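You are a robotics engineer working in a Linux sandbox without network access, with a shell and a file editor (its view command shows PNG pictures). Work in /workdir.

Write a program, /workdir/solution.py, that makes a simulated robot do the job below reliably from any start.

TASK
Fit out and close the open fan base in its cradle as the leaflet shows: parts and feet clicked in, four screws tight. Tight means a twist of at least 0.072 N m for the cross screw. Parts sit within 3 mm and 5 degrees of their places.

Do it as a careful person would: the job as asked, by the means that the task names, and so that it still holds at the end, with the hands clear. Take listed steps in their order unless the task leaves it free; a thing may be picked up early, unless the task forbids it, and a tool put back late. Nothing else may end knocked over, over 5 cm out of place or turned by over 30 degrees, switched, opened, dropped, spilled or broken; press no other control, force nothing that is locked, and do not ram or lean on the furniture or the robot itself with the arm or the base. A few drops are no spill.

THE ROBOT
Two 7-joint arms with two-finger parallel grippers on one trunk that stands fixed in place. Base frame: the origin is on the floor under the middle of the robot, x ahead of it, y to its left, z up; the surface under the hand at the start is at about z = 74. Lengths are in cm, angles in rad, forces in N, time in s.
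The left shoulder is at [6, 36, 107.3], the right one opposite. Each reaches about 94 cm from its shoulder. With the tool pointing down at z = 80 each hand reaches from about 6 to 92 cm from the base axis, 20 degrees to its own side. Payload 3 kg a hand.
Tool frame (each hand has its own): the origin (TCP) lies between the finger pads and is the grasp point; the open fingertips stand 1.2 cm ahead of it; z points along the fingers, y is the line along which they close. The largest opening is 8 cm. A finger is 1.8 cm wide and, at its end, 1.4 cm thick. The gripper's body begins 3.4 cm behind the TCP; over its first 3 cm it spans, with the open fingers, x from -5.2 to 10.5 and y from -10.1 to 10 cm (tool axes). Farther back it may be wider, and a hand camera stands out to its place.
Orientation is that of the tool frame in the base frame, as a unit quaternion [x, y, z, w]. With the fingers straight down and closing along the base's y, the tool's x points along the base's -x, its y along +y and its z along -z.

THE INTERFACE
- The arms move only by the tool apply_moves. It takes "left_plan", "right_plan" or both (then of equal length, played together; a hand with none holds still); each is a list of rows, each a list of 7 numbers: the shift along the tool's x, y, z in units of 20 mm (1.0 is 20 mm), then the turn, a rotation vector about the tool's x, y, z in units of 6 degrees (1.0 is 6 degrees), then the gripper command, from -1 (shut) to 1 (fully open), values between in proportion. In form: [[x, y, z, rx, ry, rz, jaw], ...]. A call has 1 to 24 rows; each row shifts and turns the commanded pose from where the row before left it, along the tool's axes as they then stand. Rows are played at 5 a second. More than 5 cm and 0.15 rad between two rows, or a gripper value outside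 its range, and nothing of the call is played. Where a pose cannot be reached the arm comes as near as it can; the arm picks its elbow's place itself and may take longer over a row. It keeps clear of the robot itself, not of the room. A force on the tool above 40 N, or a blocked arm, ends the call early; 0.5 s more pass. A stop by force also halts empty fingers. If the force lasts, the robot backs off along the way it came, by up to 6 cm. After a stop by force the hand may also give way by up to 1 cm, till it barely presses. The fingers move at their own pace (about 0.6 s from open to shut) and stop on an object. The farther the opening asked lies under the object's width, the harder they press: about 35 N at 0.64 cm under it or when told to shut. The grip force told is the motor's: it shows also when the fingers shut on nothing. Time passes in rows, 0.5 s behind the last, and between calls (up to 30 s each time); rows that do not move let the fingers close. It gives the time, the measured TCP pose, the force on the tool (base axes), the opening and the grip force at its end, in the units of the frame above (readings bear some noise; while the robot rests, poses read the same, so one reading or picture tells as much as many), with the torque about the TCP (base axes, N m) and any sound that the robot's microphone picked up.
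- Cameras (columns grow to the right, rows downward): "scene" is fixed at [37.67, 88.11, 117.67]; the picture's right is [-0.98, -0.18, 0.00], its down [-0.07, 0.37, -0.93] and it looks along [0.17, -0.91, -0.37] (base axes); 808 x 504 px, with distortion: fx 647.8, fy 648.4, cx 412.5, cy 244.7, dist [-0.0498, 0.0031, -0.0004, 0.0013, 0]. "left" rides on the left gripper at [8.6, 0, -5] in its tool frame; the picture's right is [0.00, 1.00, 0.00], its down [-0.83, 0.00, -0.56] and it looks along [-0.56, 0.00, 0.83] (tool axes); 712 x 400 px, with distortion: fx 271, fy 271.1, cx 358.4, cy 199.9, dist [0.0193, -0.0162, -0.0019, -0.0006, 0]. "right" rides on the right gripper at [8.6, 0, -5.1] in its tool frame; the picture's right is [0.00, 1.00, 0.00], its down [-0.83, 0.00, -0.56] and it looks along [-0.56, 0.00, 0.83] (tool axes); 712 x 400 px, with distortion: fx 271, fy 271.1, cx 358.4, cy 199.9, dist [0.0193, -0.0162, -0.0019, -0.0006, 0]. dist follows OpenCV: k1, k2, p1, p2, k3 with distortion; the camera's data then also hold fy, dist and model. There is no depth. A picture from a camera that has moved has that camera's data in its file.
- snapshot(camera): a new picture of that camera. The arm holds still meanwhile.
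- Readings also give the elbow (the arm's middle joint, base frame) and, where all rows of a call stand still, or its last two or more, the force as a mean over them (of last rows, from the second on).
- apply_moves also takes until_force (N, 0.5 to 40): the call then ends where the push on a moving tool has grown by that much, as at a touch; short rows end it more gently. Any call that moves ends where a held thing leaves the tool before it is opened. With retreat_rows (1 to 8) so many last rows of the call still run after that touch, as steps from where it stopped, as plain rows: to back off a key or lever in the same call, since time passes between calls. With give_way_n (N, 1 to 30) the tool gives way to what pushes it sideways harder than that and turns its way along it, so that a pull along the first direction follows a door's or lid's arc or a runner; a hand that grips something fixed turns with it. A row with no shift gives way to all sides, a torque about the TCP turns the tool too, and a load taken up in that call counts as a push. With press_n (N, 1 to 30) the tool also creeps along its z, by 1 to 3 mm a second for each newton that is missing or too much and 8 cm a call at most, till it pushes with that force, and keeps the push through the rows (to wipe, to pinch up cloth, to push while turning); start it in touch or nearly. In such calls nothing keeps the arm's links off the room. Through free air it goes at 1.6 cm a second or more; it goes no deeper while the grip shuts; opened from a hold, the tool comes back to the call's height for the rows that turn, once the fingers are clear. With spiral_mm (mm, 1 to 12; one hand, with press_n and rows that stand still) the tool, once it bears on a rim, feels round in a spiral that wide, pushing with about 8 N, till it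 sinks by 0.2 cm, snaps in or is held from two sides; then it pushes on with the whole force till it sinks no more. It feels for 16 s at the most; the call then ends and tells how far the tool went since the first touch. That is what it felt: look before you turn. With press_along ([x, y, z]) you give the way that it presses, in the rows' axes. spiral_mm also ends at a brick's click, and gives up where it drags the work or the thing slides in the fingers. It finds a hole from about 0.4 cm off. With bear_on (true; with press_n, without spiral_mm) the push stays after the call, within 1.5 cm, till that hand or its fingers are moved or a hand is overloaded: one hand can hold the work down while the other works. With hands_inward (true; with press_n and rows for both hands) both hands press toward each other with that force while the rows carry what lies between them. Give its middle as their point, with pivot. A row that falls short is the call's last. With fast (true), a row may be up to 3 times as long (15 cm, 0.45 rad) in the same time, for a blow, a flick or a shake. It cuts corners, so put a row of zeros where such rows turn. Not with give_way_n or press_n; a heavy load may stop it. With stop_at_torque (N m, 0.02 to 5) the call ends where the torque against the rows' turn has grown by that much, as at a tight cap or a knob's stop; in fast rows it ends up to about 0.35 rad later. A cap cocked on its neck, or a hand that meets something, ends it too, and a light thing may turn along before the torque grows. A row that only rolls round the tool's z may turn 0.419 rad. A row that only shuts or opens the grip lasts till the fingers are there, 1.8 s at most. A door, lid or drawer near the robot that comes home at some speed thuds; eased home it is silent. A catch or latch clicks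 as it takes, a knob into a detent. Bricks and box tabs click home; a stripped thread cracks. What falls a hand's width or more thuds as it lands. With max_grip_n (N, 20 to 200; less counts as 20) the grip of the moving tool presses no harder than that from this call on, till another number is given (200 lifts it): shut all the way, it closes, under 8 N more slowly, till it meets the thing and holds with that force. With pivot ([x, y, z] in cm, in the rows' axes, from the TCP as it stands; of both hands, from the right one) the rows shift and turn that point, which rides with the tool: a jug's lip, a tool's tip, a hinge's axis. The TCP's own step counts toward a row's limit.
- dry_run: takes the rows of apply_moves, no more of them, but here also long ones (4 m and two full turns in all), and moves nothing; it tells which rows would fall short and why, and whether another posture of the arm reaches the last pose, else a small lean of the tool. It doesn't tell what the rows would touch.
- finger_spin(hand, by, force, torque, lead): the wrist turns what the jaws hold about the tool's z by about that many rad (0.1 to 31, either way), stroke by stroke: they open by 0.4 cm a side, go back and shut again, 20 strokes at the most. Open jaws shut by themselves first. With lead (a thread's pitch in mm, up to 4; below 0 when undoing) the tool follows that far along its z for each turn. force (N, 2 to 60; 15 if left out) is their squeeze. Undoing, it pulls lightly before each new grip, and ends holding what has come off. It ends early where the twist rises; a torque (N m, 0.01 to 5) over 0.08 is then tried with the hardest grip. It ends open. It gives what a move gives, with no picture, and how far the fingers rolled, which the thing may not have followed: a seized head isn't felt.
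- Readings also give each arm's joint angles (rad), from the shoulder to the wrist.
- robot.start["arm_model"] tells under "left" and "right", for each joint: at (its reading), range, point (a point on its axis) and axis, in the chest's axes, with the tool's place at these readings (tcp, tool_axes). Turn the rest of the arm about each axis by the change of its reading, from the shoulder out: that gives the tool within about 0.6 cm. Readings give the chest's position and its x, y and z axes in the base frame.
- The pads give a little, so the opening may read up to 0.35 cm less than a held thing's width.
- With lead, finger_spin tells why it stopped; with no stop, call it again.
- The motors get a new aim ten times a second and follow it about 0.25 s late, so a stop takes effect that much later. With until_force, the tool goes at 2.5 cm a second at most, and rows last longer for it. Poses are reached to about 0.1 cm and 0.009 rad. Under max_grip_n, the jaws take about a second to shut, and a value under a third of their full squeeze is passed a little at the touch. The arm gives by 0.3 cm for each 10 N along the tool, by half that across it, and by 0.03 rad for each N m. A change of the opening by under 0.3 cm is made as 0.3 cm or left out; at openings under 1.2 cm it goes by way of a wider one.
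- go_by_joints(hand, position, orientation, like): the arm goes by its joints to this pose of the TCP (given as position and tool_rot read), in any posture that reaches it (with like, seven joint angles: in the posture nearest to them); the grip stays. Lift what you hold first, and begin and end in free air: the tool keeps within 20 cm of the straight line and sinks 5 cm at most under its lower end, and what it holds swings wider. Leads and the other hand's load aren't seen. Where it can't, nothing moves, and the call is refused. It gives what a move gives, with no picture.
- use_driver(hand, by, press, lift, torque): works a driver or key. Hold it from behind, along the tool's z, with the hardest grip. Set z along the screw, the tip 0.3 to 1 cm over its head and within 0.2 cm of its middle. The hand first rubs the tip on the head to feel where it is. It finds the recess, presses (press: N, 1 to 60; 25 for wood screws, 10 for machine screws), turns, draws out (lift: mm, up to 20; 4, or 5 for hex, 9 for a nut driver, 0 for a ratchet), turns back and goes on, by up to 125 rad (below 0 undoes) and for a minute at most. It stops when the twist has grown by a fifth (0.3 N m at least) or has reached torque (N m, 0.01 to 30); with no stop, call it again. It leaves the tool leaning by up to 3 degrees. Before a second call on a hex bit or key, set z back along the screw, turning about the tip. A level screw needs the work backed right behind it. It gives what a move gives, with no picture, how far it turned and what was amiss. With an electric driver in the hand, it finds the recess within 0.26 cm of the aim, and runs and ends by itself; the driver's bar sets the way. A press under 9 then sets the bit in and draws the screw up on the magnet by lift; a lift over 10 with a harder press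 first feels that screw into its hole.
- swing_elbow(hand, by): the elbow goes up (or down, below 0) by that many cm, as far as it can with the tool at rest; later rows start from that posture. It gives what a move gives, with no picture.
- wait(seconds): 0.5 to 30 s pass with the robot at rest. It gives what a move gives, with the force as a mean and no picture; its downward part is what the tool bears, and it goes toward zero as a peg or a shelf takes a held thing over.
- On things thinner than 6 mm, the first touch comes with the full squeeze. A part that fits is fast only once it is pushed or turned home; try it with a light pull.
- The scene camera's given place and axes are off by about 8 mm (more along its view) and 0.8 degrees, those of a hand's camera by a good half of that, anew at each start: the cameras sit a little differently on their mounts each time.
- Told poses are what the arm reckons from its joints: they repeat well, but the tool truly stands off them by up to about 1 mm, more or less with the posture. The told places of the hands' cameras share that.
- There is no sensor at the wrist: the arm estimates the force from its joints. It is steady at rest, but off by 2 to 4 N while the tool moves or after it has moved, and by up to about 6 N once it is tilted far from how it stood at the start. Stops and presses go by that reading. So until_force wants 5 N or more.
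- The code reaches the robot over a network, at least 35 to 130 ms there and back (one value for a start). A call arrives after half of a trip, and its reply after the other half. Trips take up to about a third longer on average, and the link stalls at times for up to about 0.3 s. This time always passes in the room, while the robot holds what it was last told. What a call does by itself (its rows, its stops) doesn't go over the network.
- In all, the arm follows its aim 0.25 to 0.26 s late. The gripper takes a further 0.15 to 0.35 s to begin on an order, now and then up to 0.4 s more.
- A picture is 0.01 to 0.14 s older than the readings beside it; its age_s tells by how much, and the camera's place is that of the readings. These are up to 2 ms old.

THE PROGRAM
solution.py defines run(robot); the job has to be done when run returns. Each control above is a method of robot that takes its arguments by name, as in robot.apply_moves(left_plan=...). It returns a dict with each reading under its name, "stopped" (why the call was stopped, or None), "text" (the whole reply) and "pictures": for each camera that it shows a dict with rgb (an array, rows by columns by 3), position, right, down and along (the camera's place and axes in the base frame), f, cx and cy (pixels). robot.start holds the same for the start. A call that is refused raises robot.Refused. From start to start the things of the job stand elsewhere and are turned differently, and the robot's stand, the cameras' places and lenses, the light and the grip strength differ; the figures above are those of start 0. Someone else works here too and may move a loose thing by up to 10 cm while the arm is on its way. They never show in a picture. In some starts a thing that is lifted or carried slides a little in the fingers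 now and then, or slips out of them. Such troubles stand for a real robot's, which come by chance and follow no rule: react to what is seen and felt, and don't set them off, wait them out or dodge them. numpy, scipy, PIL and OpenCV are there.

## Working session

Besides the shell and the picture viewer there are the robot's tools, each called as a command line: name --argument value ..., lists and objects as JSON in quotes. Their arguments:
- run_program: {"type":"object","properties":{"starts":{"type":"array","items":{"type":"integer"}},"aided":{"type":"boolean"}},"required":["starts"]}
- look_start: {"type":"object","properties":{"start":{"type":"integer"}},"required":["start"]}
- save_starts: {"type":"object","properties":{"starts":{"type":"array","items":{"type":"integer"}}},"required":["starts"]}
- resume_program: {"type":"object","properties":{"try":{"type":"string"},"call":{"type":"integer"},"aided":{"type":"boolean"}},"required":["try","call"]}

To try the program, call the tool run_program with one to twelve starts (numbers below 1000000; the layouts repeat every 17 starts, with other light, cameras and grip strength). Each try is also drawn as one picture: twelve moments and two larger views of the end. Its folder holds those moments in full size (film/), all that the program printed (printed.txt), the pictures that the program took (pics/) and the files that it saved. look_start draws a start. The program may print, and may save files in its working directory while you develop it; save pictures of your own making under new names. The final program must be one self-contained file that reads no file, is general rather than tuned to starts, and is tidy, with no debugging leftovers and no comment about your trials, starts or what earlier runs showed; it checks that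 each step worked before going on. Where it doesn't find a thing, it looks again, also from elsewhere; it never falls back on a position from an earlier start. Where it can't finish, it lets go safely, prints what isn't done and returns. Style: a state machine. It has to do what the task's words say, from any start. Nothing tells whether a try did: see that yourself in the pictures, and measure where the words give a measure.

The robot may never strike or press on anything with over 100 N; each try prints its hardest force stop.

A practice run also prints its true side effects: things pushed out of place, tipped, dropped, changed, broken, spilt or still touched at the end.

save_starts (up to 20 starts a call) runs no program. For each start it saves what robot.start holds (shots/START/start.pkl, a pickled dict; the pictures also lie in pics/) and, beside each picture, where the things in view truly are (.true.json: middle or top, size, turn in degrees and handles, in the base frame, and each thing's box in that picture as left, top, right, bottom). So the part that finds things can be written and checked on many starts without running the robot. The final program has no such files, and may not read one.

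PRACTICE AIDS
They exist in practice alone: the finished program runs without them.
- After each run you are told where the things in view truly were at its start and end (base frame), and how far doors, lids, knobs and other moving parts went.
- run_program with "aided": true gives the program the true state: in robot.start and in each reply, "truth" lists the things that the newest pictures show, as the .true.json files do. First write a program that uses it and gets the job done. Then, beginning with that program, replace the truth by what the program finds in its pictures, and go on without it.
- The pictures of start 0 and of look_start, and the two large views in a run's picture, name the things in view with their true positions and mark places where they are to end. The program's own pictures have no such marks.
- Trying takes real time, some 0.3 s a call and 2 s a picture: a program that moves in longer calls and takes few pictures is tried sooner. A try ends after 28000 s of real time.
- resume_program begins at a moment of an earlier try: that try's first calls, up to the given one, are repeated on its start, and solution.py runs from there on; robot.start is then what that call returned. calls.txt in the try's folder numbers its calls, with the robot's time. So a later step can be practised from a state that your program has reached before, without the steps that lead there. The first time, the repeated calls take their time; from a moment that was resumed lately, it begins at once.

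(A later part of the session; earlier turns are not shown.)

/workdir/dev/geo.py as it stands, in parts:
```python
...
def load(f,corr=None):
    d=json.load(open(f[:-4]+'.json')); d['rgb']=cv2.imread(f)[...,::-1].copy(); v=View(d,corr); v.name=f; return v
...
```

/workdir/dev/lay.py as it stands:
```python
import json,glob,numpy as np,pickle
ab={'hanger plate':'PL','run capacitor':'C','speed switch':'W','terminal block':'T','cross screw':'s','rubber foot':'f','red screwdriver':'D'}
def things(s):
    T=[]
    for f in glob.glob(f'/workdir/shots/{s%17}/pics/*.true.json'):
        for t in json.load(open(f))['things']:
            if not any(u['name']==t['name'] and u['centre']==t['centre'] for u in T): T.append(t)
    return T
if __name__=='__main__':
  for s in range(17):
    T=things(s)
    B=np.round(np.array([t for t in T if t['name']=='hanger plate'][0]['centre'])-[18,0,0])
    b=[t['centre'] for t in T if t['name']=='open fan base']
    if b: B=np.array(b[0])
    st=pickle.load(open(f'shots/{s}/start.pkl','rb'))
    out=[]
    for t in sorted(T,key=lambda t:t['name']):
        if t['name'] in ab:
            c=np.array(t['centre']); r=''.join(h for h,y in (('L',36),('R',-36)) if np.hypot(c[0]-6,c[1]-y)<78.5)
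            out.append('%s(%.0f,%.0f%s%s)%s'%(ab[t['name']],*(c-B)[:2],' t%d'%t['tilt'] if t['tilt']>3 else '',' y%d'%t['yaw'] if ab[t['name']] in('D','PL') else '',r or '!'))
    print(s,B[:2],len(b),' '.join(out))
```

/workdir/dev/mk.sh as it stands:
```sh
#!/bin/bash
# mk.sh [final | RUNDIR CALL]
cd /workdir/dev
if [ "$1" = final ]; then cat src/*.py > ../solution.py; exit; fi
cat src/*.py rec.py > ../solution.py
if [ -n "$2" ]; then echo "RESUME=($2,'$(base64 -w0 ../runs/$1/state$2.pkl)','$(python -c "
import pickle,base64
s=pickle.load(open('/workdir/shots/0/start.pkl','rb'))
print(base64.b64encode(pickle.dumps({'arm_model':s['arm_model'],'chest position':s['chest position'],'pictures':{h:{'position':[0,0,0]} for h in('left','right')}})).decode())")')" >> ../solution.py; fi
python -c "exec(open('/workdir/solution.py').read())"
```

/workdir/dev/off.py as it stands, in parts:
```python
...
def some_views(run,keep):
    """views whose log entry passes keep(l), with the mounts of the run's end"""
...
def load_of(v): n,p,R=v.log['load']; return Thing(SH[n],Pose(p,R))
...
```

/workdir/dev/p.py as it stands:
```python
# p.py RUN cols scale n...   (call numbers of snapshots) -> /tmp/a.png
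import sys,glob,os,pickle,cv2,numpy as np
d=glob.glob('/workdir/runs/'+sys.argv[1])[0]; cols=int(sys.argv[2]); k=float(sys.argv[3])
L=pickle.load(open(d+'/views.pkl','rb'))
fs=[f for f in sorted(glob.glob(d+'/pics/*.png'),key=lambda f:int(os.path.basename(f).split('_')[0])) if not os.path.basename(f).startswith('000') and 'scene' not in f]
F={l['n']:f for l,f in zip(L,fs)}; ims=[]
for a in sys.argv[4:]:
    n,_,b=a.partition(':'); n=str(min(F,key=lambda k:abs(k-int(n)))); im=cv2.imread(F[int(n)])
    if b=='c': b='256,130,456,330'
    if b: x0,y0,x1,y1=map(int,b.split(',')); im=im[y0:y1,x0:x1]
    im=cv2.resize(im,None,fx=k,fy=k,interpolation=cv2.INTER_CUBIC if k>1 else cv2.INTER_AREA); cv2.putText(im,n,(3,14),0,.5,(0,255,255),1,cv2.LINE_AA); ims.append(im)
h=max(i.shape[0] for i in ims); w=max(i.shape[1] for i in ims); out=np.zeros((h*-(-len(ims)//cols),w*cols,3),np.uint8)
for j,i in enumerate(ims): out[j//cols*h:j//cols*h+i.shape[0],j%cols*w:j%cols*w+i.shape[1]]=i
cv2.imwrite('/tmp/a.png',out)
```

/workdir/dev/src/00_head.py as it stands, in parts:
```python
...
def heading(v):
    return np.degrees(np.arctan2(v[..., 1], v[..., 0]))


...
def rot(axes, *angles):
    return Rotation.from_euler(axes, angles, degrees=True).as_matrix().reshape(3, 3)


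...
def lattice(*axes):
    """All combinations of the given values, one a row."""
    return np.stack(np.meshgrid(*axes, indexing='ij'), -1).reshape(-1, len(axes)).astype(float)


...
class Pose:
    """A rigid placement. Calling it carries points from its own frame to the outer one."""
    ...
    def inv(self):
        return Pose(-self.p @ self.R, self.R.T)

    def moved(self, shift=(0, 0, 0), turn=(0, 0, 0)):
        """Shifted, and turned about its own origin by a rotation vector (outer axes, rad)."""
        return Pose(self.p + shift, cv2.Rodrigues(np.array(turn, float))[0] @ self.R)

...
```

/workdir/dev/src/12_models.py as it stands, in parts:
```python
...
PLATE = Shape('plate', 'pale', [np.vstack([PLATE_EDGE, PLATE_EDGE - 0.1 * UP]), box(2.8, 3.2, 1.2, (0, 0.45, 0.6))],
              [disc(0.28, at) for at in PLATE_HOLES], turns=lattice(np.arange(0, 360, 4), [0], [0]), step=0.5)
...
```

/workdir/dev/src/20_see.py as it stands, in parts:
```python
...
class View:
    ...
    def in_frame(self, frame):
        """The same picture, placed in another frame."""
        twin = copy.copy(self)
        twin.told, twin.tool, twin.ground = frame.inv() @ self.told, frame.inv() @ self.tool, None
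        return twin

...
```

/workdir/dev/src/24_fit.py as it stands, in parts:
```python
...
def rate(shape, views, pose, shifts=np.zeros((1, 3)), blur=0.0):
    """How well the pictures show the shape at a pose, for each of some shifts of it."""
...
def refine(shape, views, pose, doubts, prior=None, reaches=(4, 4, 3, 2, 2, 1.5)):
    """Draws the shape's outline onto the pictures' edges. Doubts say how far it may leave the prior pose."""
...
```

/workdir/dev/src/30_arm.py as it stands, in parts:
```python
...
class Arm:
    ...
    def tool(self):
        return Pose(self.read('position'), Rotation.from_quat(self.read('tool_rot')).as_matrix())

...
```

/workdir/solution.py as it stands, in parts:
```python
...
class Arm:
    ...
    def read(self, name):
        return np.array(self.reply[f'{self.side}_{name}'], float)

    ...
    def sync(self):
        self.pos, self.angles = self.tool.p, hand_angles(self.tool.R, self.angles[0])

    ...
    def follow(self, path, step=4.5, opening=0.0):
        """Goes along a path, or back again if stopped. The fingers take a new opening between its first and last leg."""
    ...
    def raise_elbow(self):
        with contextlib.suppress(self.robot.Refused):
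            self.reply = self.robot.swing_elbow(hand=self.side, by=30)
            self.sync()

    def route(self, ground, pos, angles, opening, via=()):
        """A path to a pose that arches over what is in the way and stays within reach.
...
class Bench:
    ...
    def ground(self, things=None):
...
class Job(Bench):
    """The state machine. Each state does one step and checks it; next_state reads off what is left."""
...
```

```bash
cd /workdir/dev; cat > t62.py <<'E'
from off import *
for run in ['036_start2','028_start2','034_start65']:
    L=pickle.load(open(f'/workdir/runs/{run}/views.pkl','rb')); print(run); last=None
    for l in L:
        if l['side']=='right' and l['n']<420:
            q=np.array(l['reply']['right_joint angles'])
            if last is None or abs(q-last)[:3].max()>.5: print(' ',l['n'],l['tag'][:2],q,np.array(l['reply']['right_elbow'])); last=q
print('flips')
for d in sorted(glob.glob('/workdir/runs/03[1-6]_start*')):
    L=pickle.load(open(d+'/views.pkl','rb')); out=[]
    for side in('left','right'):
        Q=np.array([l['reply'][side+'_joint angles'] for l in L if l['side']==side])
        out.append('%s q1 %.1f..%.1f q3 %.1f..%.1f q5 %.1f..%.1f'%(side[0],Q[:,0].min(),Q[:,0].max(),Q[:,2].min(),Q[:,2].max(),Q[:,4].min(),Q[:,4].max()))
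    print(d[14:],*out)
E
python t62.py; python p.py 036_start5 2 1 404 412 420 428
```

```text
036_start2
  2 ['find_cradle', 'attempt'] [-0.14 -0.53  0.08  2.76  0.05  0.92 -0.1 ] [ -2.79 -34.1  138.69]
  6 ['tour', 'search'] [-0.04 -0.01  0.26  2.41  0.07  1.    0.19] [ 13.8  -34.17 138.99]
  14 ['tour', 'search'] [-0.24  0.62  0.48  1.89 -0.96  0.39 -2.18] [ 30.39 -38.11 128.9 ]
  44 ['look_closely', 'inspect'] [ 0.1   1.37  0.62  0.74 -0.92  1.06 -1.96] [ 37.71 -28.   107.1 ]
  72 ['look_closely', 'search'] [-0.22  0.82  1.12  2.   -0.94  0.97 -2.8 ] [ 32.6  -34.4  126.19]
  156 ['look_closely', 'search'] [-2.2  -0.71  2.43  1.72  0.55  0.93  1.05] [ 25.28 -18.81 127.3 ]
  166 ['look_closely', 'inspect'] [-2.63 -1.36  2.39  0.78  1.07  1.23  1.45] [ 36.8  -25.19 108.  ]
  188 ['look_closely', 'inspect'] [-1.53 -0.7   2.44  1.9   0.64  0.78 -1.01] [ 10.3  -10.51 127.3 ]
  194 ['take', 'shift'] [-0.97 -1.2   2.17  2.3   0.35 -0.04 -1.84] [ -6.01  -6.4  114.3 ]
  207 ['look_closely', 'inspect'] [-1.29 -0.52  2.28  2.36  0.79  0.56 -2.78] [  6.32 -14.69 132.1 ]
  213 ['look_down_at', 'look_at_ends'] [-1.84 -1.09  2.18  1.43  0.95  1.12 -1.4 ] [ 20.5   -8.71 117.71]
  281 ['look_closely', 'inspect'] [-2.43 -1.43  2.3   0.79  0.73  0.99 -2.42] [ 34.29 -19.79 106.39]
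  305 ['look_closely', 'inspect'] [-2.04 -0.89  2.28  1.71  0.86  0.68 -3.27] [ 24.31 -13.99 122.99]
  355 ['take', 'restore_plate'] [-2.31 -1.4   2.04  0.95  1.16  1.38 -3.21] [ 32.81 -17.4  109.01]
  374 ['look_down_at', 'look_at_ends'] [-1.61 -1.02  1.89  2.14  1.25  0.99 -3.58] [ 14.91  -7.99 121.61]
  378 ['take', 'fit_plate'] [-2.37 -1.46  2.08  0.89  1.14  1.21 -3.12] [ 33.8  -18.88 106.9 ]
  385 ['sight', 'fit_plate'] [-1.72 -1.14  1.99  1.8   1.21  1.05 -3.34] [ 17.99  -7.4  117.48]
028_start2
  2 ['find_cradle', 'attempt'] [-0.14 -0.53  0.08  2.76  0.05  0.92 -0.1 ] [ -2.79 -34.1  138.69]
  6 ['tour', 'search'] [-0.04 -0.01  0.26  2.42  0.07  0.99  0.18] [ 13.7  -34.17 138.99]
  14 ['tour', 'search'] [-0.25  0.62  0.48  1.89 -0.97  0.39 -2.18] [ 30.4  -38.21 128.81]
  50 ['look_closely', 'inspect'] [ 0.1   1.37  0.62  0.73 -0.93  1.07 -1.97] [ 37.61 -27.9  107.01]
  77 ['look_closely', 'inspect'] [ 0.28  0.69  0.71  2.01 -0.7   0.7  -0.93] [ 28.39 -23.9  127.7 ]
  107 ['look_closely', 'inspect'] [ 0.22  1.27  0.78  1.14 -0.96  0.81 -2.83] [ 35.89 -23.42 111.1 ]
  188 ['sight', 'stick_in'] [-0.25  0.67  0.37  1.98 -0.53  0.55 -1.86] [ 31.59 -39.41 127.42]
  197 ['look_closely', 'inspect'] [ 0.22  1.2   0.49  0.85 -0.67  0.98 -2.45] [ 36.39 -25.11 112.11]
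  201 ['look_down_at', 'look_at_ends'] [-0.36  0.47  0.65  2.22 -0.57  0.56 -2.43] [ 26.71 -38.51 132.4 ]
  205 ['take', 'fit_plate'] [ 0.05  1.24  0.5   0.94 -0.57  1.03 -2.59] [ 37.99 -30.49 110.62]
  214 ['sight', 'fit_plate'] [-0.13  0.72  0.61  1.86 -0.64  0.71 -2.3 ] [ 32.4  -34.61 126.51]
  227 ['look_closely', 'inspect'] [-0.76  0.2   0.71  2.75 -0.5   0.26 -2.73] [ 18.61 -40.61 137.1 ]
  245 ['sight', 'stick_in'] [-0.14  0.64  0.45  1.91 -0.35  0.69 -1.58] [ 31.2  -35.89 128.1 ]
  305 ['look_closely', 'inspect'] [ 0.15  0.66 -0.09  1.77  0.09  0.7   0.54] [ 31.71 -32.79 127.11]
034_start65
  2 ['find_cradle', 'attempt'] [ 0.08 -0.03  0.05  2.15  0.    1.02  0.13] [ 13.21 -35.   139.1 ]
  14 ['tour', 'search'] [ 0.01  0.57  0.38  1.92 -0.93  0.4  -2.04] [ 29.4  -32.71 129.79]
  47 ['look_closely', 'inspect'] [-0.05  1.08  0.39  1.1  -0.4   1.03  0.36] [ 37.6  -34.41 115.51]
  60 ['look_closely', 'inspect'] [-0.08  0.7   0.96  2.23 -0.96  0.7  -1.3 ] [ 30.51 -31.19 128.42]
  152 ['look_closely', 'inspect'] [-2.45 -1.29  2.39  0.84  0.77  1.22  0.12] [ 34.3  -19.99 110.22]
  198 ['look_closely', 'inspect'] [-2.12 -0.77  2.57  1.69  0.55  0.58 -3.2 ] [ 23.91 -15.31 125.19]
  208 ['take', 'fit_plate'] [-2.3  -1.32  2.47  0.92  0.7   0.95 -2.9 ] [ 31.3  -15.5  108.91]
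  217 ['sight', 'fit_plate'] [-1.78 -0.83  2.36  1.86  0.77  0.65 -2.96] [ 17.3  -10.5  124.42]
  230 ['look_closely', 'inspect'] [-1.39 -0.29  2.15  2.71  0.74  0.35 -3.08] [ 10.41 -21.62 136.31]
  245 ['probe', 'stick_in'] [-1.9  -0.9   2.26  1.78  0.91  0.95 -2.42] [ 21.11 -11.6  122.89]
  390 ['look_closely', 'inspect'] [-1.32 -1.08  1.98  2.03  1.25  1.02 -0.01] [  6.11  -5.61 119.31]
flips
031_start34 l q1 -0.6..0.7 q3 -0.4..0.9 q5 -2.0..0.4 r q1 -0.5..0.8 q3 0.0..0.7 q5 -1.2..0.3
031_start38 l q1 -0.6..0.7 q3 0.1..1.1 q5 -1.6..0.2 r q1 -1.1..0.6 q3 0.1..1.3 q5 -1.8..0.9
031_start39 l q1 -0.3..0.8 q3 -0.2..0.7 q5 -1.3..0.8 r q1 -1.2..0.3 q3 0.0..1.3 q5 -1.5..1.3
031_start43 l q1 -0.4..0.4 q3 0.1..0.8 q5 -1.5..0.1 r q1 -1.7..0.5 q3 0.0..2.5 q5 -1.5..0.7
031_start45 l q1 -1.1..0.6 q3 -0.0..1.4 q5 -1.5..0.2 r q1 -0.4..0.5 q3 -0.0..0.8 q5 -1.1..0.3
031_start50 l q1 -0.3..0.9 q3 -0.1..0.7 q5 -1.4..0.1 r q1 -1.0..0.5 q3 0.0..1.4 q5 -1.3..1.4
032_start52 l q1 -2.0..0.7 q3 0.1..2.5 q5 -1.8..0.7 r q1 -2.2..0.3 q3 -0.1..2.5 q5 -1.8..1.2
032_start54 l q1 -0.2..0.9 q3 -0.2..0.7 q5 -1.4..0.3 r q1 -0.4..0.6 q3 -0.1..1.0 q5 -2.0..0.2
032_start60 l q1 -0.1..0.7 q3 0.1..0.7 q5 -1.3..0.1 r q1 -0.8..0.9 q3 -0.3..1.2 q5 -1.7..1.5
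032_start62 l q1 -2.3..0.6 q3 -0.0..2.5 q5 -1.9..0.6 r q1 -0.6..0.5 q3 0.0..1.0 q5 -1.8..0.2
032_start66 l q1 -0.2..1.1 q3 -0.3..0.8 q5 -1.3..0.7 r q1 -0.8..1.0 q3 -0.3..1.1 q5 -1.4..1.1
032_start67 l q1 -0.3..0.9 q3 -0.1..0.5 q5 -1.3..0.2 r q1 -1.1..0.5 q3 0.0..1.3 q5 -1.3..0.5
033_start51 l q1 -0.2..0.8 q3 -0.4..0.9 q5 -2.0..1.7 r q1 -0.1..0.8 q3 0.0..0.7 q5 -1.2..0.2
033_start53 l q1 -0.1..0.7 q3 -0.0..0.6 q5 -1.3..0.0 r q1 -0.8..0.9 q3 -0.2..0.9 q5 -1.6..1.4
033_start55 l q1 -0.6..0.7 q3 0.1..1.1 q5 -1.9..0.1 r q1 -0.8..0.7 q3 -0.3..1.2 q5 -1.4..1.7
033_start56 l q1 -0.4..1.0 q3 -0.1..0.8 q5 -1.5..0.7 r q1 -1.3..0.7 q3 0.0..1.3 q5 -1.5..1.2
033_start58 l q1 -0.1..0.7 q3 -0.2..0.6 q5 -1.3..0.9 r q1 -1.0..0.5 q3 0.0..1.2 q5 -1.3..0.2
033_start71 l q1 -0.2..0.9 q3 -0.1..0.8 q5 -1.3..0.4 r q1 -1.3..0.7 q3 0.0..1.5 q5 -1.8..0.2
034_start57 l q1 -0.5..0.7 q3 -0.1..0.8 q5 -1.3..0.2 r q1 -0.6..0.7 q3 -0.0..0.9 q5 -1.5..1.3
034_start59 l q1 -0.9..0.6 q3 0.1..1.4 q5 -1.2..0.1 r q1 -0.5..0.7 q3 -0.1..0.8 q5 -1.3..0.2
034_start61 l q1 -0.5..0.9 q3 -0.3..0.9 q5 -1.5..0.3 r q1 -1.1..0.6 q3 0.0..1.4 q5 -1.4..0.2
034_start63 l q1 -0.3..0.8 q3 0.1..0.8 q5 -1.7..0.4 r q1 -0.8..0.9 q3 -0.0..1.1 q5 -1.4..1.4
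034_start65 l q1 -0.1..0.7 q3 -0.3..0.7 q5 -1.4..0.3 r q1 -2.5..0.3 q3 0.0..2.6 q5 -1.3..2.0
034_start69 l q1 -0.4..0.7 q3 0.1..1.1 q5 -1.8..0.1 r q1 -1.2..0.3 q3 0.0..1.2 q5 -1.5..1.0
035_start10 l q1 -0.7..0.6 q3 -0.2..1.0 q5 -1.4..0.4 r q1 -0.6..0.7 q3 0.0..1.2 q5 -1.3..0.5
035_start13 l q1 -0.4..0.7 q3 0.1..0.8 q5 -1.5..0.1 r q1 0.0..0.4 q3 0.0..0.4 q5 -1.3..0.2
035_start14 l q1 -1.9..0.6 q3 -0.3..2.6 q5 -1.4..1.1 r q1 -2.5..0.3 q3 0.1..2.6 q5 -1.3..2.0
035_start5 l q1 -0.7..0.5 q3 -0.1..0.8 q5 -1.4..0.7 r q1 -0.5..0.4 q3 0.0..1.3 q5 -1.5..0.2
035_start6 l q1 -0.5..0.9 q3 0.0..1.1 q5 -1.8..0.5 r q1 -1.3..0.8 q3 0.0..1.4 q5 -1.7..0.2
035_start8 l q1 -0.6..1.2 q3 -0.3..1.0 q5 -1.6..0.2 r q1 -0.9..0.8 q3 -0.1..0.9 q5 -1.8..0.2
036_start13 l q1 -0.6..0.8 q3 0.1..1.2 q5 -1.3..0.1 r q1 -0.5..0.5 q3 0.0..1.0 q5 -1.3..0.2
036_start16 l q1 -0.3..0.7 q3 0.1..0.6 q5 -1.4..0.1 r q1 -0.6..0.5 q3 0.1..0.9 q5 -1.4..0.3
036_start2 l q1 -0.1..0.7 q3 -0.1..0.4 q5 -1.1..0.1 r q1 -2.6..0.4 q3 0.1..2.5 q5 -1.5..1.8
036_start5 l q1 -0.4..0.7 q3 -0.1..0.8 q5 -1.4..0.7 r q1 -0.9..0.4 q3 0.0..1.3 q5 -1.5..0.2
036_start7 l q1 -0.3..0.3 q3 0.1..0.7 q5 -1.4..0.7 r q1 -0.0..1.1 q3 -0.1..0.6 q5 -1.4..0.2
036_start9 l q1 -0.2..0.9 q3 0.0..0.9 q5 -1.4..0.0 r q1 -0.8..0.7 q3 -0.0..1.2 q5 -1.5..0.3
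```

View /tmp/a.png

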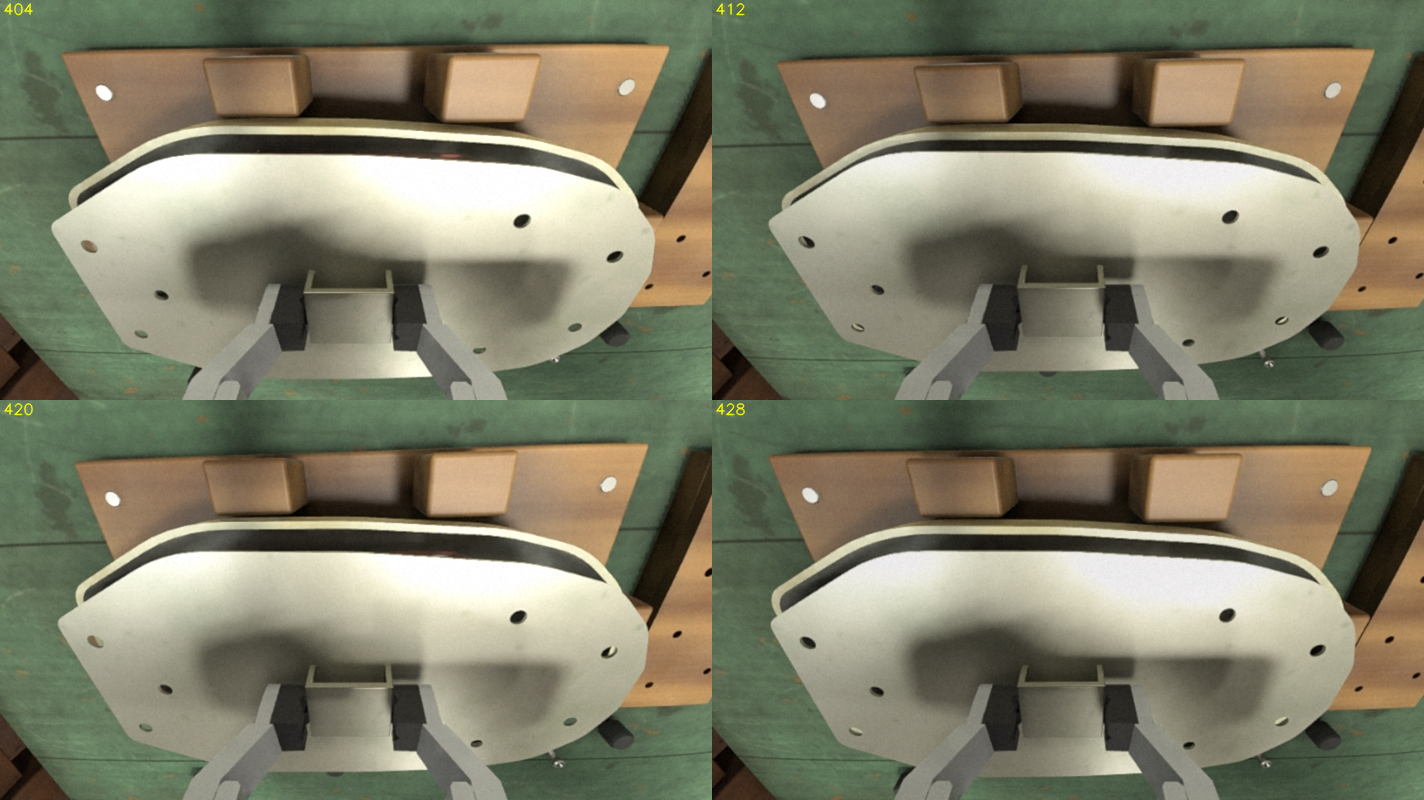

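```bash
cd /workdir/dev; cat > t63.py <<'E'
from off import *
for d in sorted(glob.glob('/workdir/runs/03[1-9]_start*')):
    L=pickle.load(open(d+'/views.pkl','rb'))
    for side in('left','right'):
        M=[l for l in L if l['side']==side]; Q=np.array([l['reply'][side+'_joint angles'] for l in M]); f=Q[:,2]>1.7
        for i in np.flatnonzero(f[1:]!=f[:-1])[:2]:
            print(d[14:],side[0],'parked between' if any(l['side']!=side and M[i]['n']<l['n']<M[i+1]['n'] for l in L) else '')
            for k in (i,i+1): print('    ',M[k]['n'],M[k]['tag'][0],Q[k],np.array(M[k]['reply'][side+'_position']))
E
python t63.py; grep -h "swing" ../runs/036_start2/calls.txt | head -3 | cut -c1-300; python -c "
import pickle;s=pickle.load(open('/workdir/shots/0/start.pkl','rb'));print(s['arm_model']['left']['range'],s['arm_model']['right']['range'],s['arm_model']['left']['at'])"
```

```text
031_start43 r parked between
     705 tour [-0.1   0.56  0.48  2.05 -1.48  0.37 -1.52] [ 63.88 -10.45  85.2 ]
     742 look_closely [-1.68 -1.13  2.45  1.02  0.66  1.19  0.05] [42.08 32.85 85.8 ]
032_start52 l parked between
     735 tour [-0.09  0.86  0.96  1.91 -1.59  0.89 -1.35] [56.07 -7.6  85.39]
     774 tour [-1.72 -0.26  2.38  2.15  0.39  1.05  0.42] [44.59  1.57 93.86]
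032_start52 l parked between
     784 tour [-1.63 -0.9   2.36  1.83  0.45  0.32 -2.51] [ 58.68 -11.39  85.35]
     828 take [ 0.5   0.88  0.47  1.65 -0.8   0.69  1.43] [ 48.67 -18.26  78.17]
032_start52 r parked between
     769 tour [-0.72  0.7   1.05  2.27 -1.79  0.63 -1.46] [ 58.83 -15.4   85.3 ]
     790 look_closely [-2.06 -0.38  2.36  2.51  0.65  0.44 -0.27] [ 50.32 -27.04  81.92]
032_start62 l parked between
     838 look_closely [ 0.33  1.49  0.8   0.73 -1.33  0.77 -2.27] [ 76.15 -14.8   78.39]
     946 take [-1.39 -0.77  2.33  2.17  0.18  0.63 -1.23] [42.66 -1.43 78.32]
034_start65 r parked between
     64 look_closely [-0.24  0.65  0.91  2.36 -1.02  0.6  -1.4 ] [40.28 -2.04 79.44]
     152 look_closely [-2.45 -1.29  2.39  0.84  0.77  1.22  0.12] [80.22 -8.63 82.06]
034_start65 r 
     564 show_driver [-2.42 -0.81  2.31  1.95  1.96  1.99  0.68] [ 64.44 -14.94  94.94]
     573 show_driver [-1.69 -1.09  1.69  1.84  1.12  1.35  1.27] [ 64.4  -15.71  95.42]
035_start14 l parked between
     586 look_closely [ 0.17  1.2   0.99  1.23 -0.98  1.21 -0.66] [ 59.58 -16.13  84.58]
     610 take [-1.71 -0.91  2.53  1.69  0.62  0.81 -1.06] [ 47.84 -14.16  77.6 ]
035_start14 r parked between
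     59 look_closely [-0.28  0.67  0.95  2.36 -1.03  0.62 -1.39] [39.87 -1.97 79.82]
     277 look_closely [-2.46 -1.28  2.43  0.84  0.73  1.22  0.13] [80.08 -8.49 81.99]
035_start14 r parked between
     564 look_closely [-1.47 -0.72  2.27  2.22  0.98  0.66  0.08] [44.76 -0.87 79.07]
     590 look_closely [-0.24  0.28  0.6   2.34 -0.28  0.58  0.85] [ 53.78 -16.81  87.54]
036_start2 r parked between
     76 look_closely [-0.06  1.04  0.98  1.55 -0.95  1.08 -3.01] [59.65  7.82 84.63]
     156 look_closely [-2.2  -0.71  2.43  1.72  0.55  0.93  1.05] [ 69.15 -14.47  89.37]
4 5.0 s swing_elbow
19 33.4 s swing_elbow
34 81.7 s swing_elbow
[[-2.86234, 2.86234], [-1.72788, 1.72788], [-2.86234, 2.86234], [0.10472, 3.03687], [-2.86234, 2.86234], [-0.57596, 3.12414], [-3.64774, 2.07694]] [[-2.86234, 2.86234], [-1.72788, 1.72788], [-2.86234, 2.86234], [0.10472, 3.03687], [-2.86234, 2.86234], [-0.57596, 3.12414], [-3.64774, 2.07694]] [0.23998, -0.15499, 0.08465, 2.27835, 0.01536, 1.0191, 0.31468]
```

```bash
cd /workdir/dev; cat > t64.py <<'E'
from off import *
run='036_start5'
V=some_views(run,lambda l:l['n'] in (404,412,420,428,436)); hold=load_of(V[404]).pose
hs=lambda p:'%s z%s'%(p.p,np.degrees([np.arctan2(p.R[0,2],-p.R[2,2]),p.R[1,2]]).round(1))
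for n,view in V.items():
    frame = Pose(view.tool.p, rot('Z', heading(view.tool.R[:, 1]) - 90)); views=[view.in_frame(frame)]; hand=views[0].tool
    R=[]
    for s in lattice([-.6,0,.6],[0],[-.6,0,.6]):
        p=refine(PLATE,views,(hand@hold).moved(s),(.3,.05,.3,.2,4,.3),reaches=np.geomspace(12,1.5,10)); R.append((rate(PLATE,views,p)[0],hs(hand.inv()@p)))
    print(n,np.array([r[0] for r in R]),max(R)[1])
E
python t64.py
```

```text
404 [0.39 0.55 0.42 0.85 0.85 0.68 0.85 0.85 0.13] [-0.45  0.52  1.54] z[ 6.6 -0.1]
412 [0.56 0.62 0.37 0.85 0.85 0.46 0.85 0.16 0.09] [-0.47  0.51  1.83] z[ 5.7 -0. ]
420 [0.52 0.52 0.42 0.86 0.86 0.39 0.87 0.28 0.07] [-0.48  0.52  1.83] z[ 6.1 -0.2]
428 [0.63 0.63 0.45 0.83 0.83 0.45 0.83 0.77 0.11] [-0.51  0.51  1.83] z[8.  0.3]
436 [0.61 0.61 0.46 0.86 0.86 0.37 0.86 0.41 0.08] [-0.51  0.51  1.83] z[7.7 0.2]
```

```bash
cd /workdir/dev; ls ../runs/036_start2/ | grep state | sort -V | head -5; sed -n 74,80p ../runs/036_start2/calls.txt; ./mk.sh 036_start2 69; cat >> ../solution.py <<'E'
def _run(J):
    a=J.arms[1]; a.reply=J.robot.start; a.angles=np.array([180.,0,0]); a.sync(); r=J.robot.r
    def q(t): print(t,a.read('joint angles'),a.read('elbow'),a.tool.p,a.angles,'t',a.reply['t'])
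    q('start'); p0,a0=a.pos.copy(),a.angles.copy(); g=J.ground()
    a.follow(a.route(g,a.rest,np.zeros(3),8)); q('parked plain')
    try:
        a.reply=r.go_by_joints(hand='right',position=a.rest.tolist(),orientation=[0,1,0,0],like=[-.4,-.5,0,2.7,0,.9,-.4]); print(a.reply['text'][:300]); a.sync()
    except r.Refused as e: print('refused',e)
    q('by joints')
    for p,an in ((p0,a0),([40.3,-2,82],[110,0,0]),([42,25,84],[150,0,0]),([78,10,84],[170,-25,0])):
        a.follow(a.route(g,np.array(p,float),np.array(an,float),8)); q('there')
        a.follow(a.route(g,np.array(p,float)+[0,4,0],np.array(an,float),8)); q('there')
        a.raise_elbow(); q(' elbow')
        a.follow(a.route(g,a.rest,np.zeros(3),8)); q(' parked'); a.raise_elbow(); q(' elbow')
Job.run=_run
E
```

```text
state0.pkl
state2.pkl
state46.pkl
state70.pkl
state91.pkl
74 152.2 s snapshot
75 154.7 s apply_moves
76 154.8 s snapshot
77 160.2 s apply_moves
78 163.1 s apply_moves
79 164.4 s swing_elbow
80 168.0 s apply_movesbase64: ../runs/036_start2/state69.pkl: No such file or directory
```

```bash
cd /workdir/dev; sed -n '/^def _run/,$p' ../solution.py > /tmp/tail.py; ./mk.sh 036_start2 70; cat /tmp/tail.py >> ../solution.py; tail -3 ../solution.py
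```

```text
        a.raise_elbow(); q(' elbow')
        a.follow(a.route(g,a.rest,np.zeros(3),8)); q(' parked'); a.raise_elbow(); q(' elbow')
Job.run=_run
```

resume_program --try "036_start2" --call 76 --aided true

```text
start 2: the program ran to its end; ended at 224 s after 24 calls; force stops 0; side effects: none; picture: runs/037_start2/film.png
truly, at the start (base frame, cm): hanger plate middle [81.3, -12.5, 74.6], turned -92.0 degrees; run capacitor middle [64.3, 16.6, 74.9], turned -148.0 degrees; speed switch middle [73.8, 12.9, 75.0], turned 49.0 degrees; terminal block middle [60.6, 10.4, 74.9], turned 172.0 degrees; cross screw middle [76.4, -32.9, 74.8], turned -115.0 degrees; cross screw middle [72.3, 2.4, 76.0], turned -77.0 degrees; cross screw middle [50.5, -33.6, 74.8], turned -147.0 degrees; cross screw middle [83.0, -17.4, 74.9], turned 166.0 degrees; rubber foot middle [51.1, -28.9, 75.0], turned -49.0 degrees; rubber foot middle [51.6, -4.5, 75.0], turned -175.0 degrees; rubber foot middle [83.7, -28.3, 75.0], turned -76.0 degrees; open fan base middle [64.0, -9.0, 77.5], turned -90.0 degrees; felt ring middle [57.5, -51.5, 74.7], turned -90.0 degrees; solder tube middle [66.0, 32.4, 87.2], turned -90.0 degrees; sleeve bush middle [63.5, -51.5, 74.7], turned -90.0 degrees; studded end shield middle [60.0, -62.0, 78.1], turned -84.0 degrees
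truly, at the end (base frame, cm): hanger plate middle [81.3, -12.5, 74.6], turned -92.0 degrees; run capacitor middle [53.5, 12.6, 74.9], turned -161.0 degrees; speed switch middle [73.8, 12.9, 75.0], turned 49.0 degrees; terminal block middle [60.6, 10.4, 74.9], turned 172.0 degrees; cross screw middle [76.4, -32.9, 74.8], turned -115.0 degrees; cross screw middle [72.3, 2.4, 76.0], turned -77.0 degrees; cross screw middle [50.5, -33.6, 74.8], turned -147.0 degrees; cross screw middle [83.0, -17.4, 74.9], turned 166.0 degrees; rubber foot middle [51.1, -28.9, 75.0], turned -49.0 degrees; rubber foot middle [51.6, -4.5, 75.0], turned -175.0 degrees; rubber foot middle [83.7, -28.3, 75.0], turned -76.0 degrees; open fan base middle [64.0, -9.0, 77.5], turned -90.0 degrees; solder tube middle [66.0, 32.4, 87.2], turned -90.0 degrees; checked towel middle [46.1, 59.5, 83.6], its own corners [[32.0, 41.7, 83.6], [60.0, 41.8, 83.6], [59.3, 77.2, 83.6], [32.4, 77.4, 83.6]], 99% lying open; fan base leaflet middle [99.2, -9.0, 87.3], turned -90.0 degrees; fuse tube middle [66.0, 39.2, 86.2], turned -90.0 degrees
3  0.11] t 169.2
there [ 0.37  0.75  0.37  1.61 -0.35  0.85 -3.3 ] [ 30.29 -23.2  125.09] [59.43  7.87 84.6 ] [239.9    0.06   0.1 ] t 177.7
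there [ 0.44  0.83  0.37  1.47 -0.36  0.91 -3.27] [ 30.5  -21.1  122.91] [59.38 11.87 84.6 ] [239.9    0.06   0.1 ] t 179.2
 elbow [ 0.56  0.8   0.22  1.48 -0.21  0.89 -3.35] [ 29.09 -19.38 123.41] [59.38 11.91 84.61] [240.26   0.17   0.3 ] t 180.3
 parked [-0.2  -0.65 -0.2   2.65 -0.13  1.13 -0.31] [ -6.7 -35.1 137.4] [ 38.   -50.11 107.93] [0. 0. 0.] t 188.6
 elbow [-0.2  -0.65 -0.2   2.65 -0.13  1.13 -0.31] [ -6.6  -35.1  137.41] [ 38.01 -50.09 107.9 ] [0.23 0.23 0.23] t 189.6
there [ 0.59  0.31  0.17  2.45 -0.14  0.39 -1.04] [ 19.69 -25.2  134.89] [40.38 -2.12 81.85] [110.   0.   0.] t 193.6
there [ 0.64  0.37  0.18  2.35 -0.15  0.44 -0.97] [ 20.4  -23.52 133.93] [40.4   1.94 81.8 ] [110.   0.   0.] t 195.0
 elbow [ 0.64  0.37  0.18  2.35 -0.15  0.44 -0.97] [ 20.39 -23.59 133.9 ] [40.4   1.94 81.8 ] [109.7   -0.16   0.03] t 195.9
 parked [-0.16 -0.65 -0.23  2.64 -0.15  1.14 -0.29] [ -6.72 -35.82 137.4 ] [ 38.16 -50.06 108.07] [0. 0. 0.] t 200.0
 elbow [-0.16 -0.65 -0.23  2.64 -0.15  1.14 -0.29] [ -6.72 -35.82 137.4 ] [ 38.18 -50.06 108.07] [0.34 0.   0.11] t 200.9
there [ 0.8   0.79  0.3   1.51 -0.27  0.88 -1.43] [ 23.9  -14.3  123.87] [42.13 25.07 84.65] [150.   0.   0.] t 205.9
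there [ 0.85  0.91  0.29  1.3  -0.28  0.97 -1.41] [ 23.81 -12.01 120.4 ] [42.31 29.07 84.64] [150.   0.   0.] t 207.3
 elbow [ 0.85  0.91  0.29  1.3  -0.28  0.98 -1.41] [ 23.81 -12.01 120.4 ] [42.31 29.07 84.64] [149.73  -0.03   0.11] t 208.3
 parked [-0.14 -0.65 -0.25  2.66 -0.16  1.12 -0.28] [ -6.8  -36.18 137.3 ] [ 37.99 -50.1  107.13] [0. 0. 0.] t 213.5
 elbow [-0.14 -0.65 -0.25  2.66 -0.17  1.12 -0.28] [ -6.8 -36.2 137.4] [ 38.03 -50.11 107.15] [0.23 0.   0.11] t 214.4
there [ 0.59  1.27  0.05  0.72 -0.46  0.88 -2.12] [ 32.91 -17.51 108.82] [78.19  9.87 83.83] [170. -25.   0.] t 221.8
Traceback (most recent call last):
  File "solution.py", line 2175, in run
    J.run(); log('END',[t.shape.name for t in J.fitted],J.screws); print('END',len(J.fitted),J.screws,'t %.0f'%_T[0])
    ~~~~~^^
  File "solution.py", line 2189, in _run
    a.follow(a.route(g,np.array(p,float)+[0,4,0],np.array(an,float),8)); q('there')
    ~~~~~~~~^^^^^^^^^^^^^^^^^^^^^^^^^^^^^^^^^^^^^^^^^^^^^^^^^^^^^^^^^^^
  File "solution.py", line 1019, in follow
    raise Trouble(f'the {self.side} arm stopped: {why}')
<run_path>.Trouble: the right arm stopped: out of reach
```

```bash
cd /workdir; head -22 runs/037_start2/printed.txt | cut -c1-250
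```

```text
start [-0.06  1.04  0.98  1.55 -0.95  1.08 -3.01] [ 36.01 -30.9  119.2 ] [59.63  7.8  84.65] [239.9    0.06   0.1 ] t 154.8
parked plain [-2.52  1.    2.29  2.59 -0.7   1.4   0.22] [ -9.7  -54.91 128.81] [ 38.04 -50.   107.93] [0. 0. 0.] t 163.7
t: 169.2
left_position: [38.0, 49.97, 108.03]
left_tool_rot: [-0.002, 1.0, -0.001, -0.004]
left_force: [0.6, 1.2, 0.4]
left_moment: [-0.16, 0.0, -0.15]
left_width: 8.0
left_gripper_force: 0.0
left_joint angles: [-0.024, -0.672, -0.349, 2.635, -0.234, 1.166, -0.202]
left_elbow: [-7.62, 38.51, 136.9]

by joints [-0.42 -0.63  0.01  2.65  0.01  1.13 -0.41] [ -4.99 -31.   137.69] [ 37.99 -50.   107.96] [-0.23 -0.23  0.11] t 169.2
there [ 0.37  0.75  0.37  1.61 -0.35  0.85 -3.3 ] [ 30.29 -23.2  125.09] [59.43  7.87 84.6 ] [239.9    0.06   0.1 ] t 177.7
there [ 0.44  0.83  0.37  1.47 -0.36  0.91 -3.27] [ 30.5  -21.1  122.91] [59.38 11.87 84.6 ] [239.9    0.06   0.1 ] t 179.2
 elbow [ 0.56  0.8   0.22  1.48 -0.21  0.89 -3.35] [ 29.09 -19.38 123.41] [59.38 11.91 84.61] [240.26   0.17   0.3 ] t 180.3
 parked [-0.2  -0.65 -0.2   2.65 -0.13  1.13 -0.31] [ -6.7 -35.1 137.4] [ 38.   -50.11 107.93] [0. 0. 0.] t 188.6
 elbow [-0.2  -0.65 -0.2   2.65 -0.13  1.13 -0.31] [ -6.6  -35.1  137.41] [ 38.01 -50.09 107.9 ] [0.23 0.23 0.23] t 189.6
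there [ 0.59  0.31  0.17  2.45 -0.14  0.39 -1.04] [ 19.69 -25.2  134.89] [40.38 -2.12 81.85] [110.   0.   0.] t 193.6
there [ 0.64  0.37  0.18  2.35 -0.15  0.44 -0.97] [ 20.4  -23.52 133.93] [40.4   1.94 81.8 ] [110.   0.   0.] t 195.0
 elbow [ 0.64  0.37  0.18  2.35 -0.15  0.44 -0.97] [ 20.39 -23.59 133.9 ] [40.4   1.94 81.8 ] [109.7   -0.16   0.03] t 195.9
 parked [-0.16 -0.65 -0.23  2.64 -0.15  1.14 -0.29] [ -6.72 -35.82 137.4 ] [ 38.16 -50.06 108.07] [0. 0. 0.] t 200.0
```

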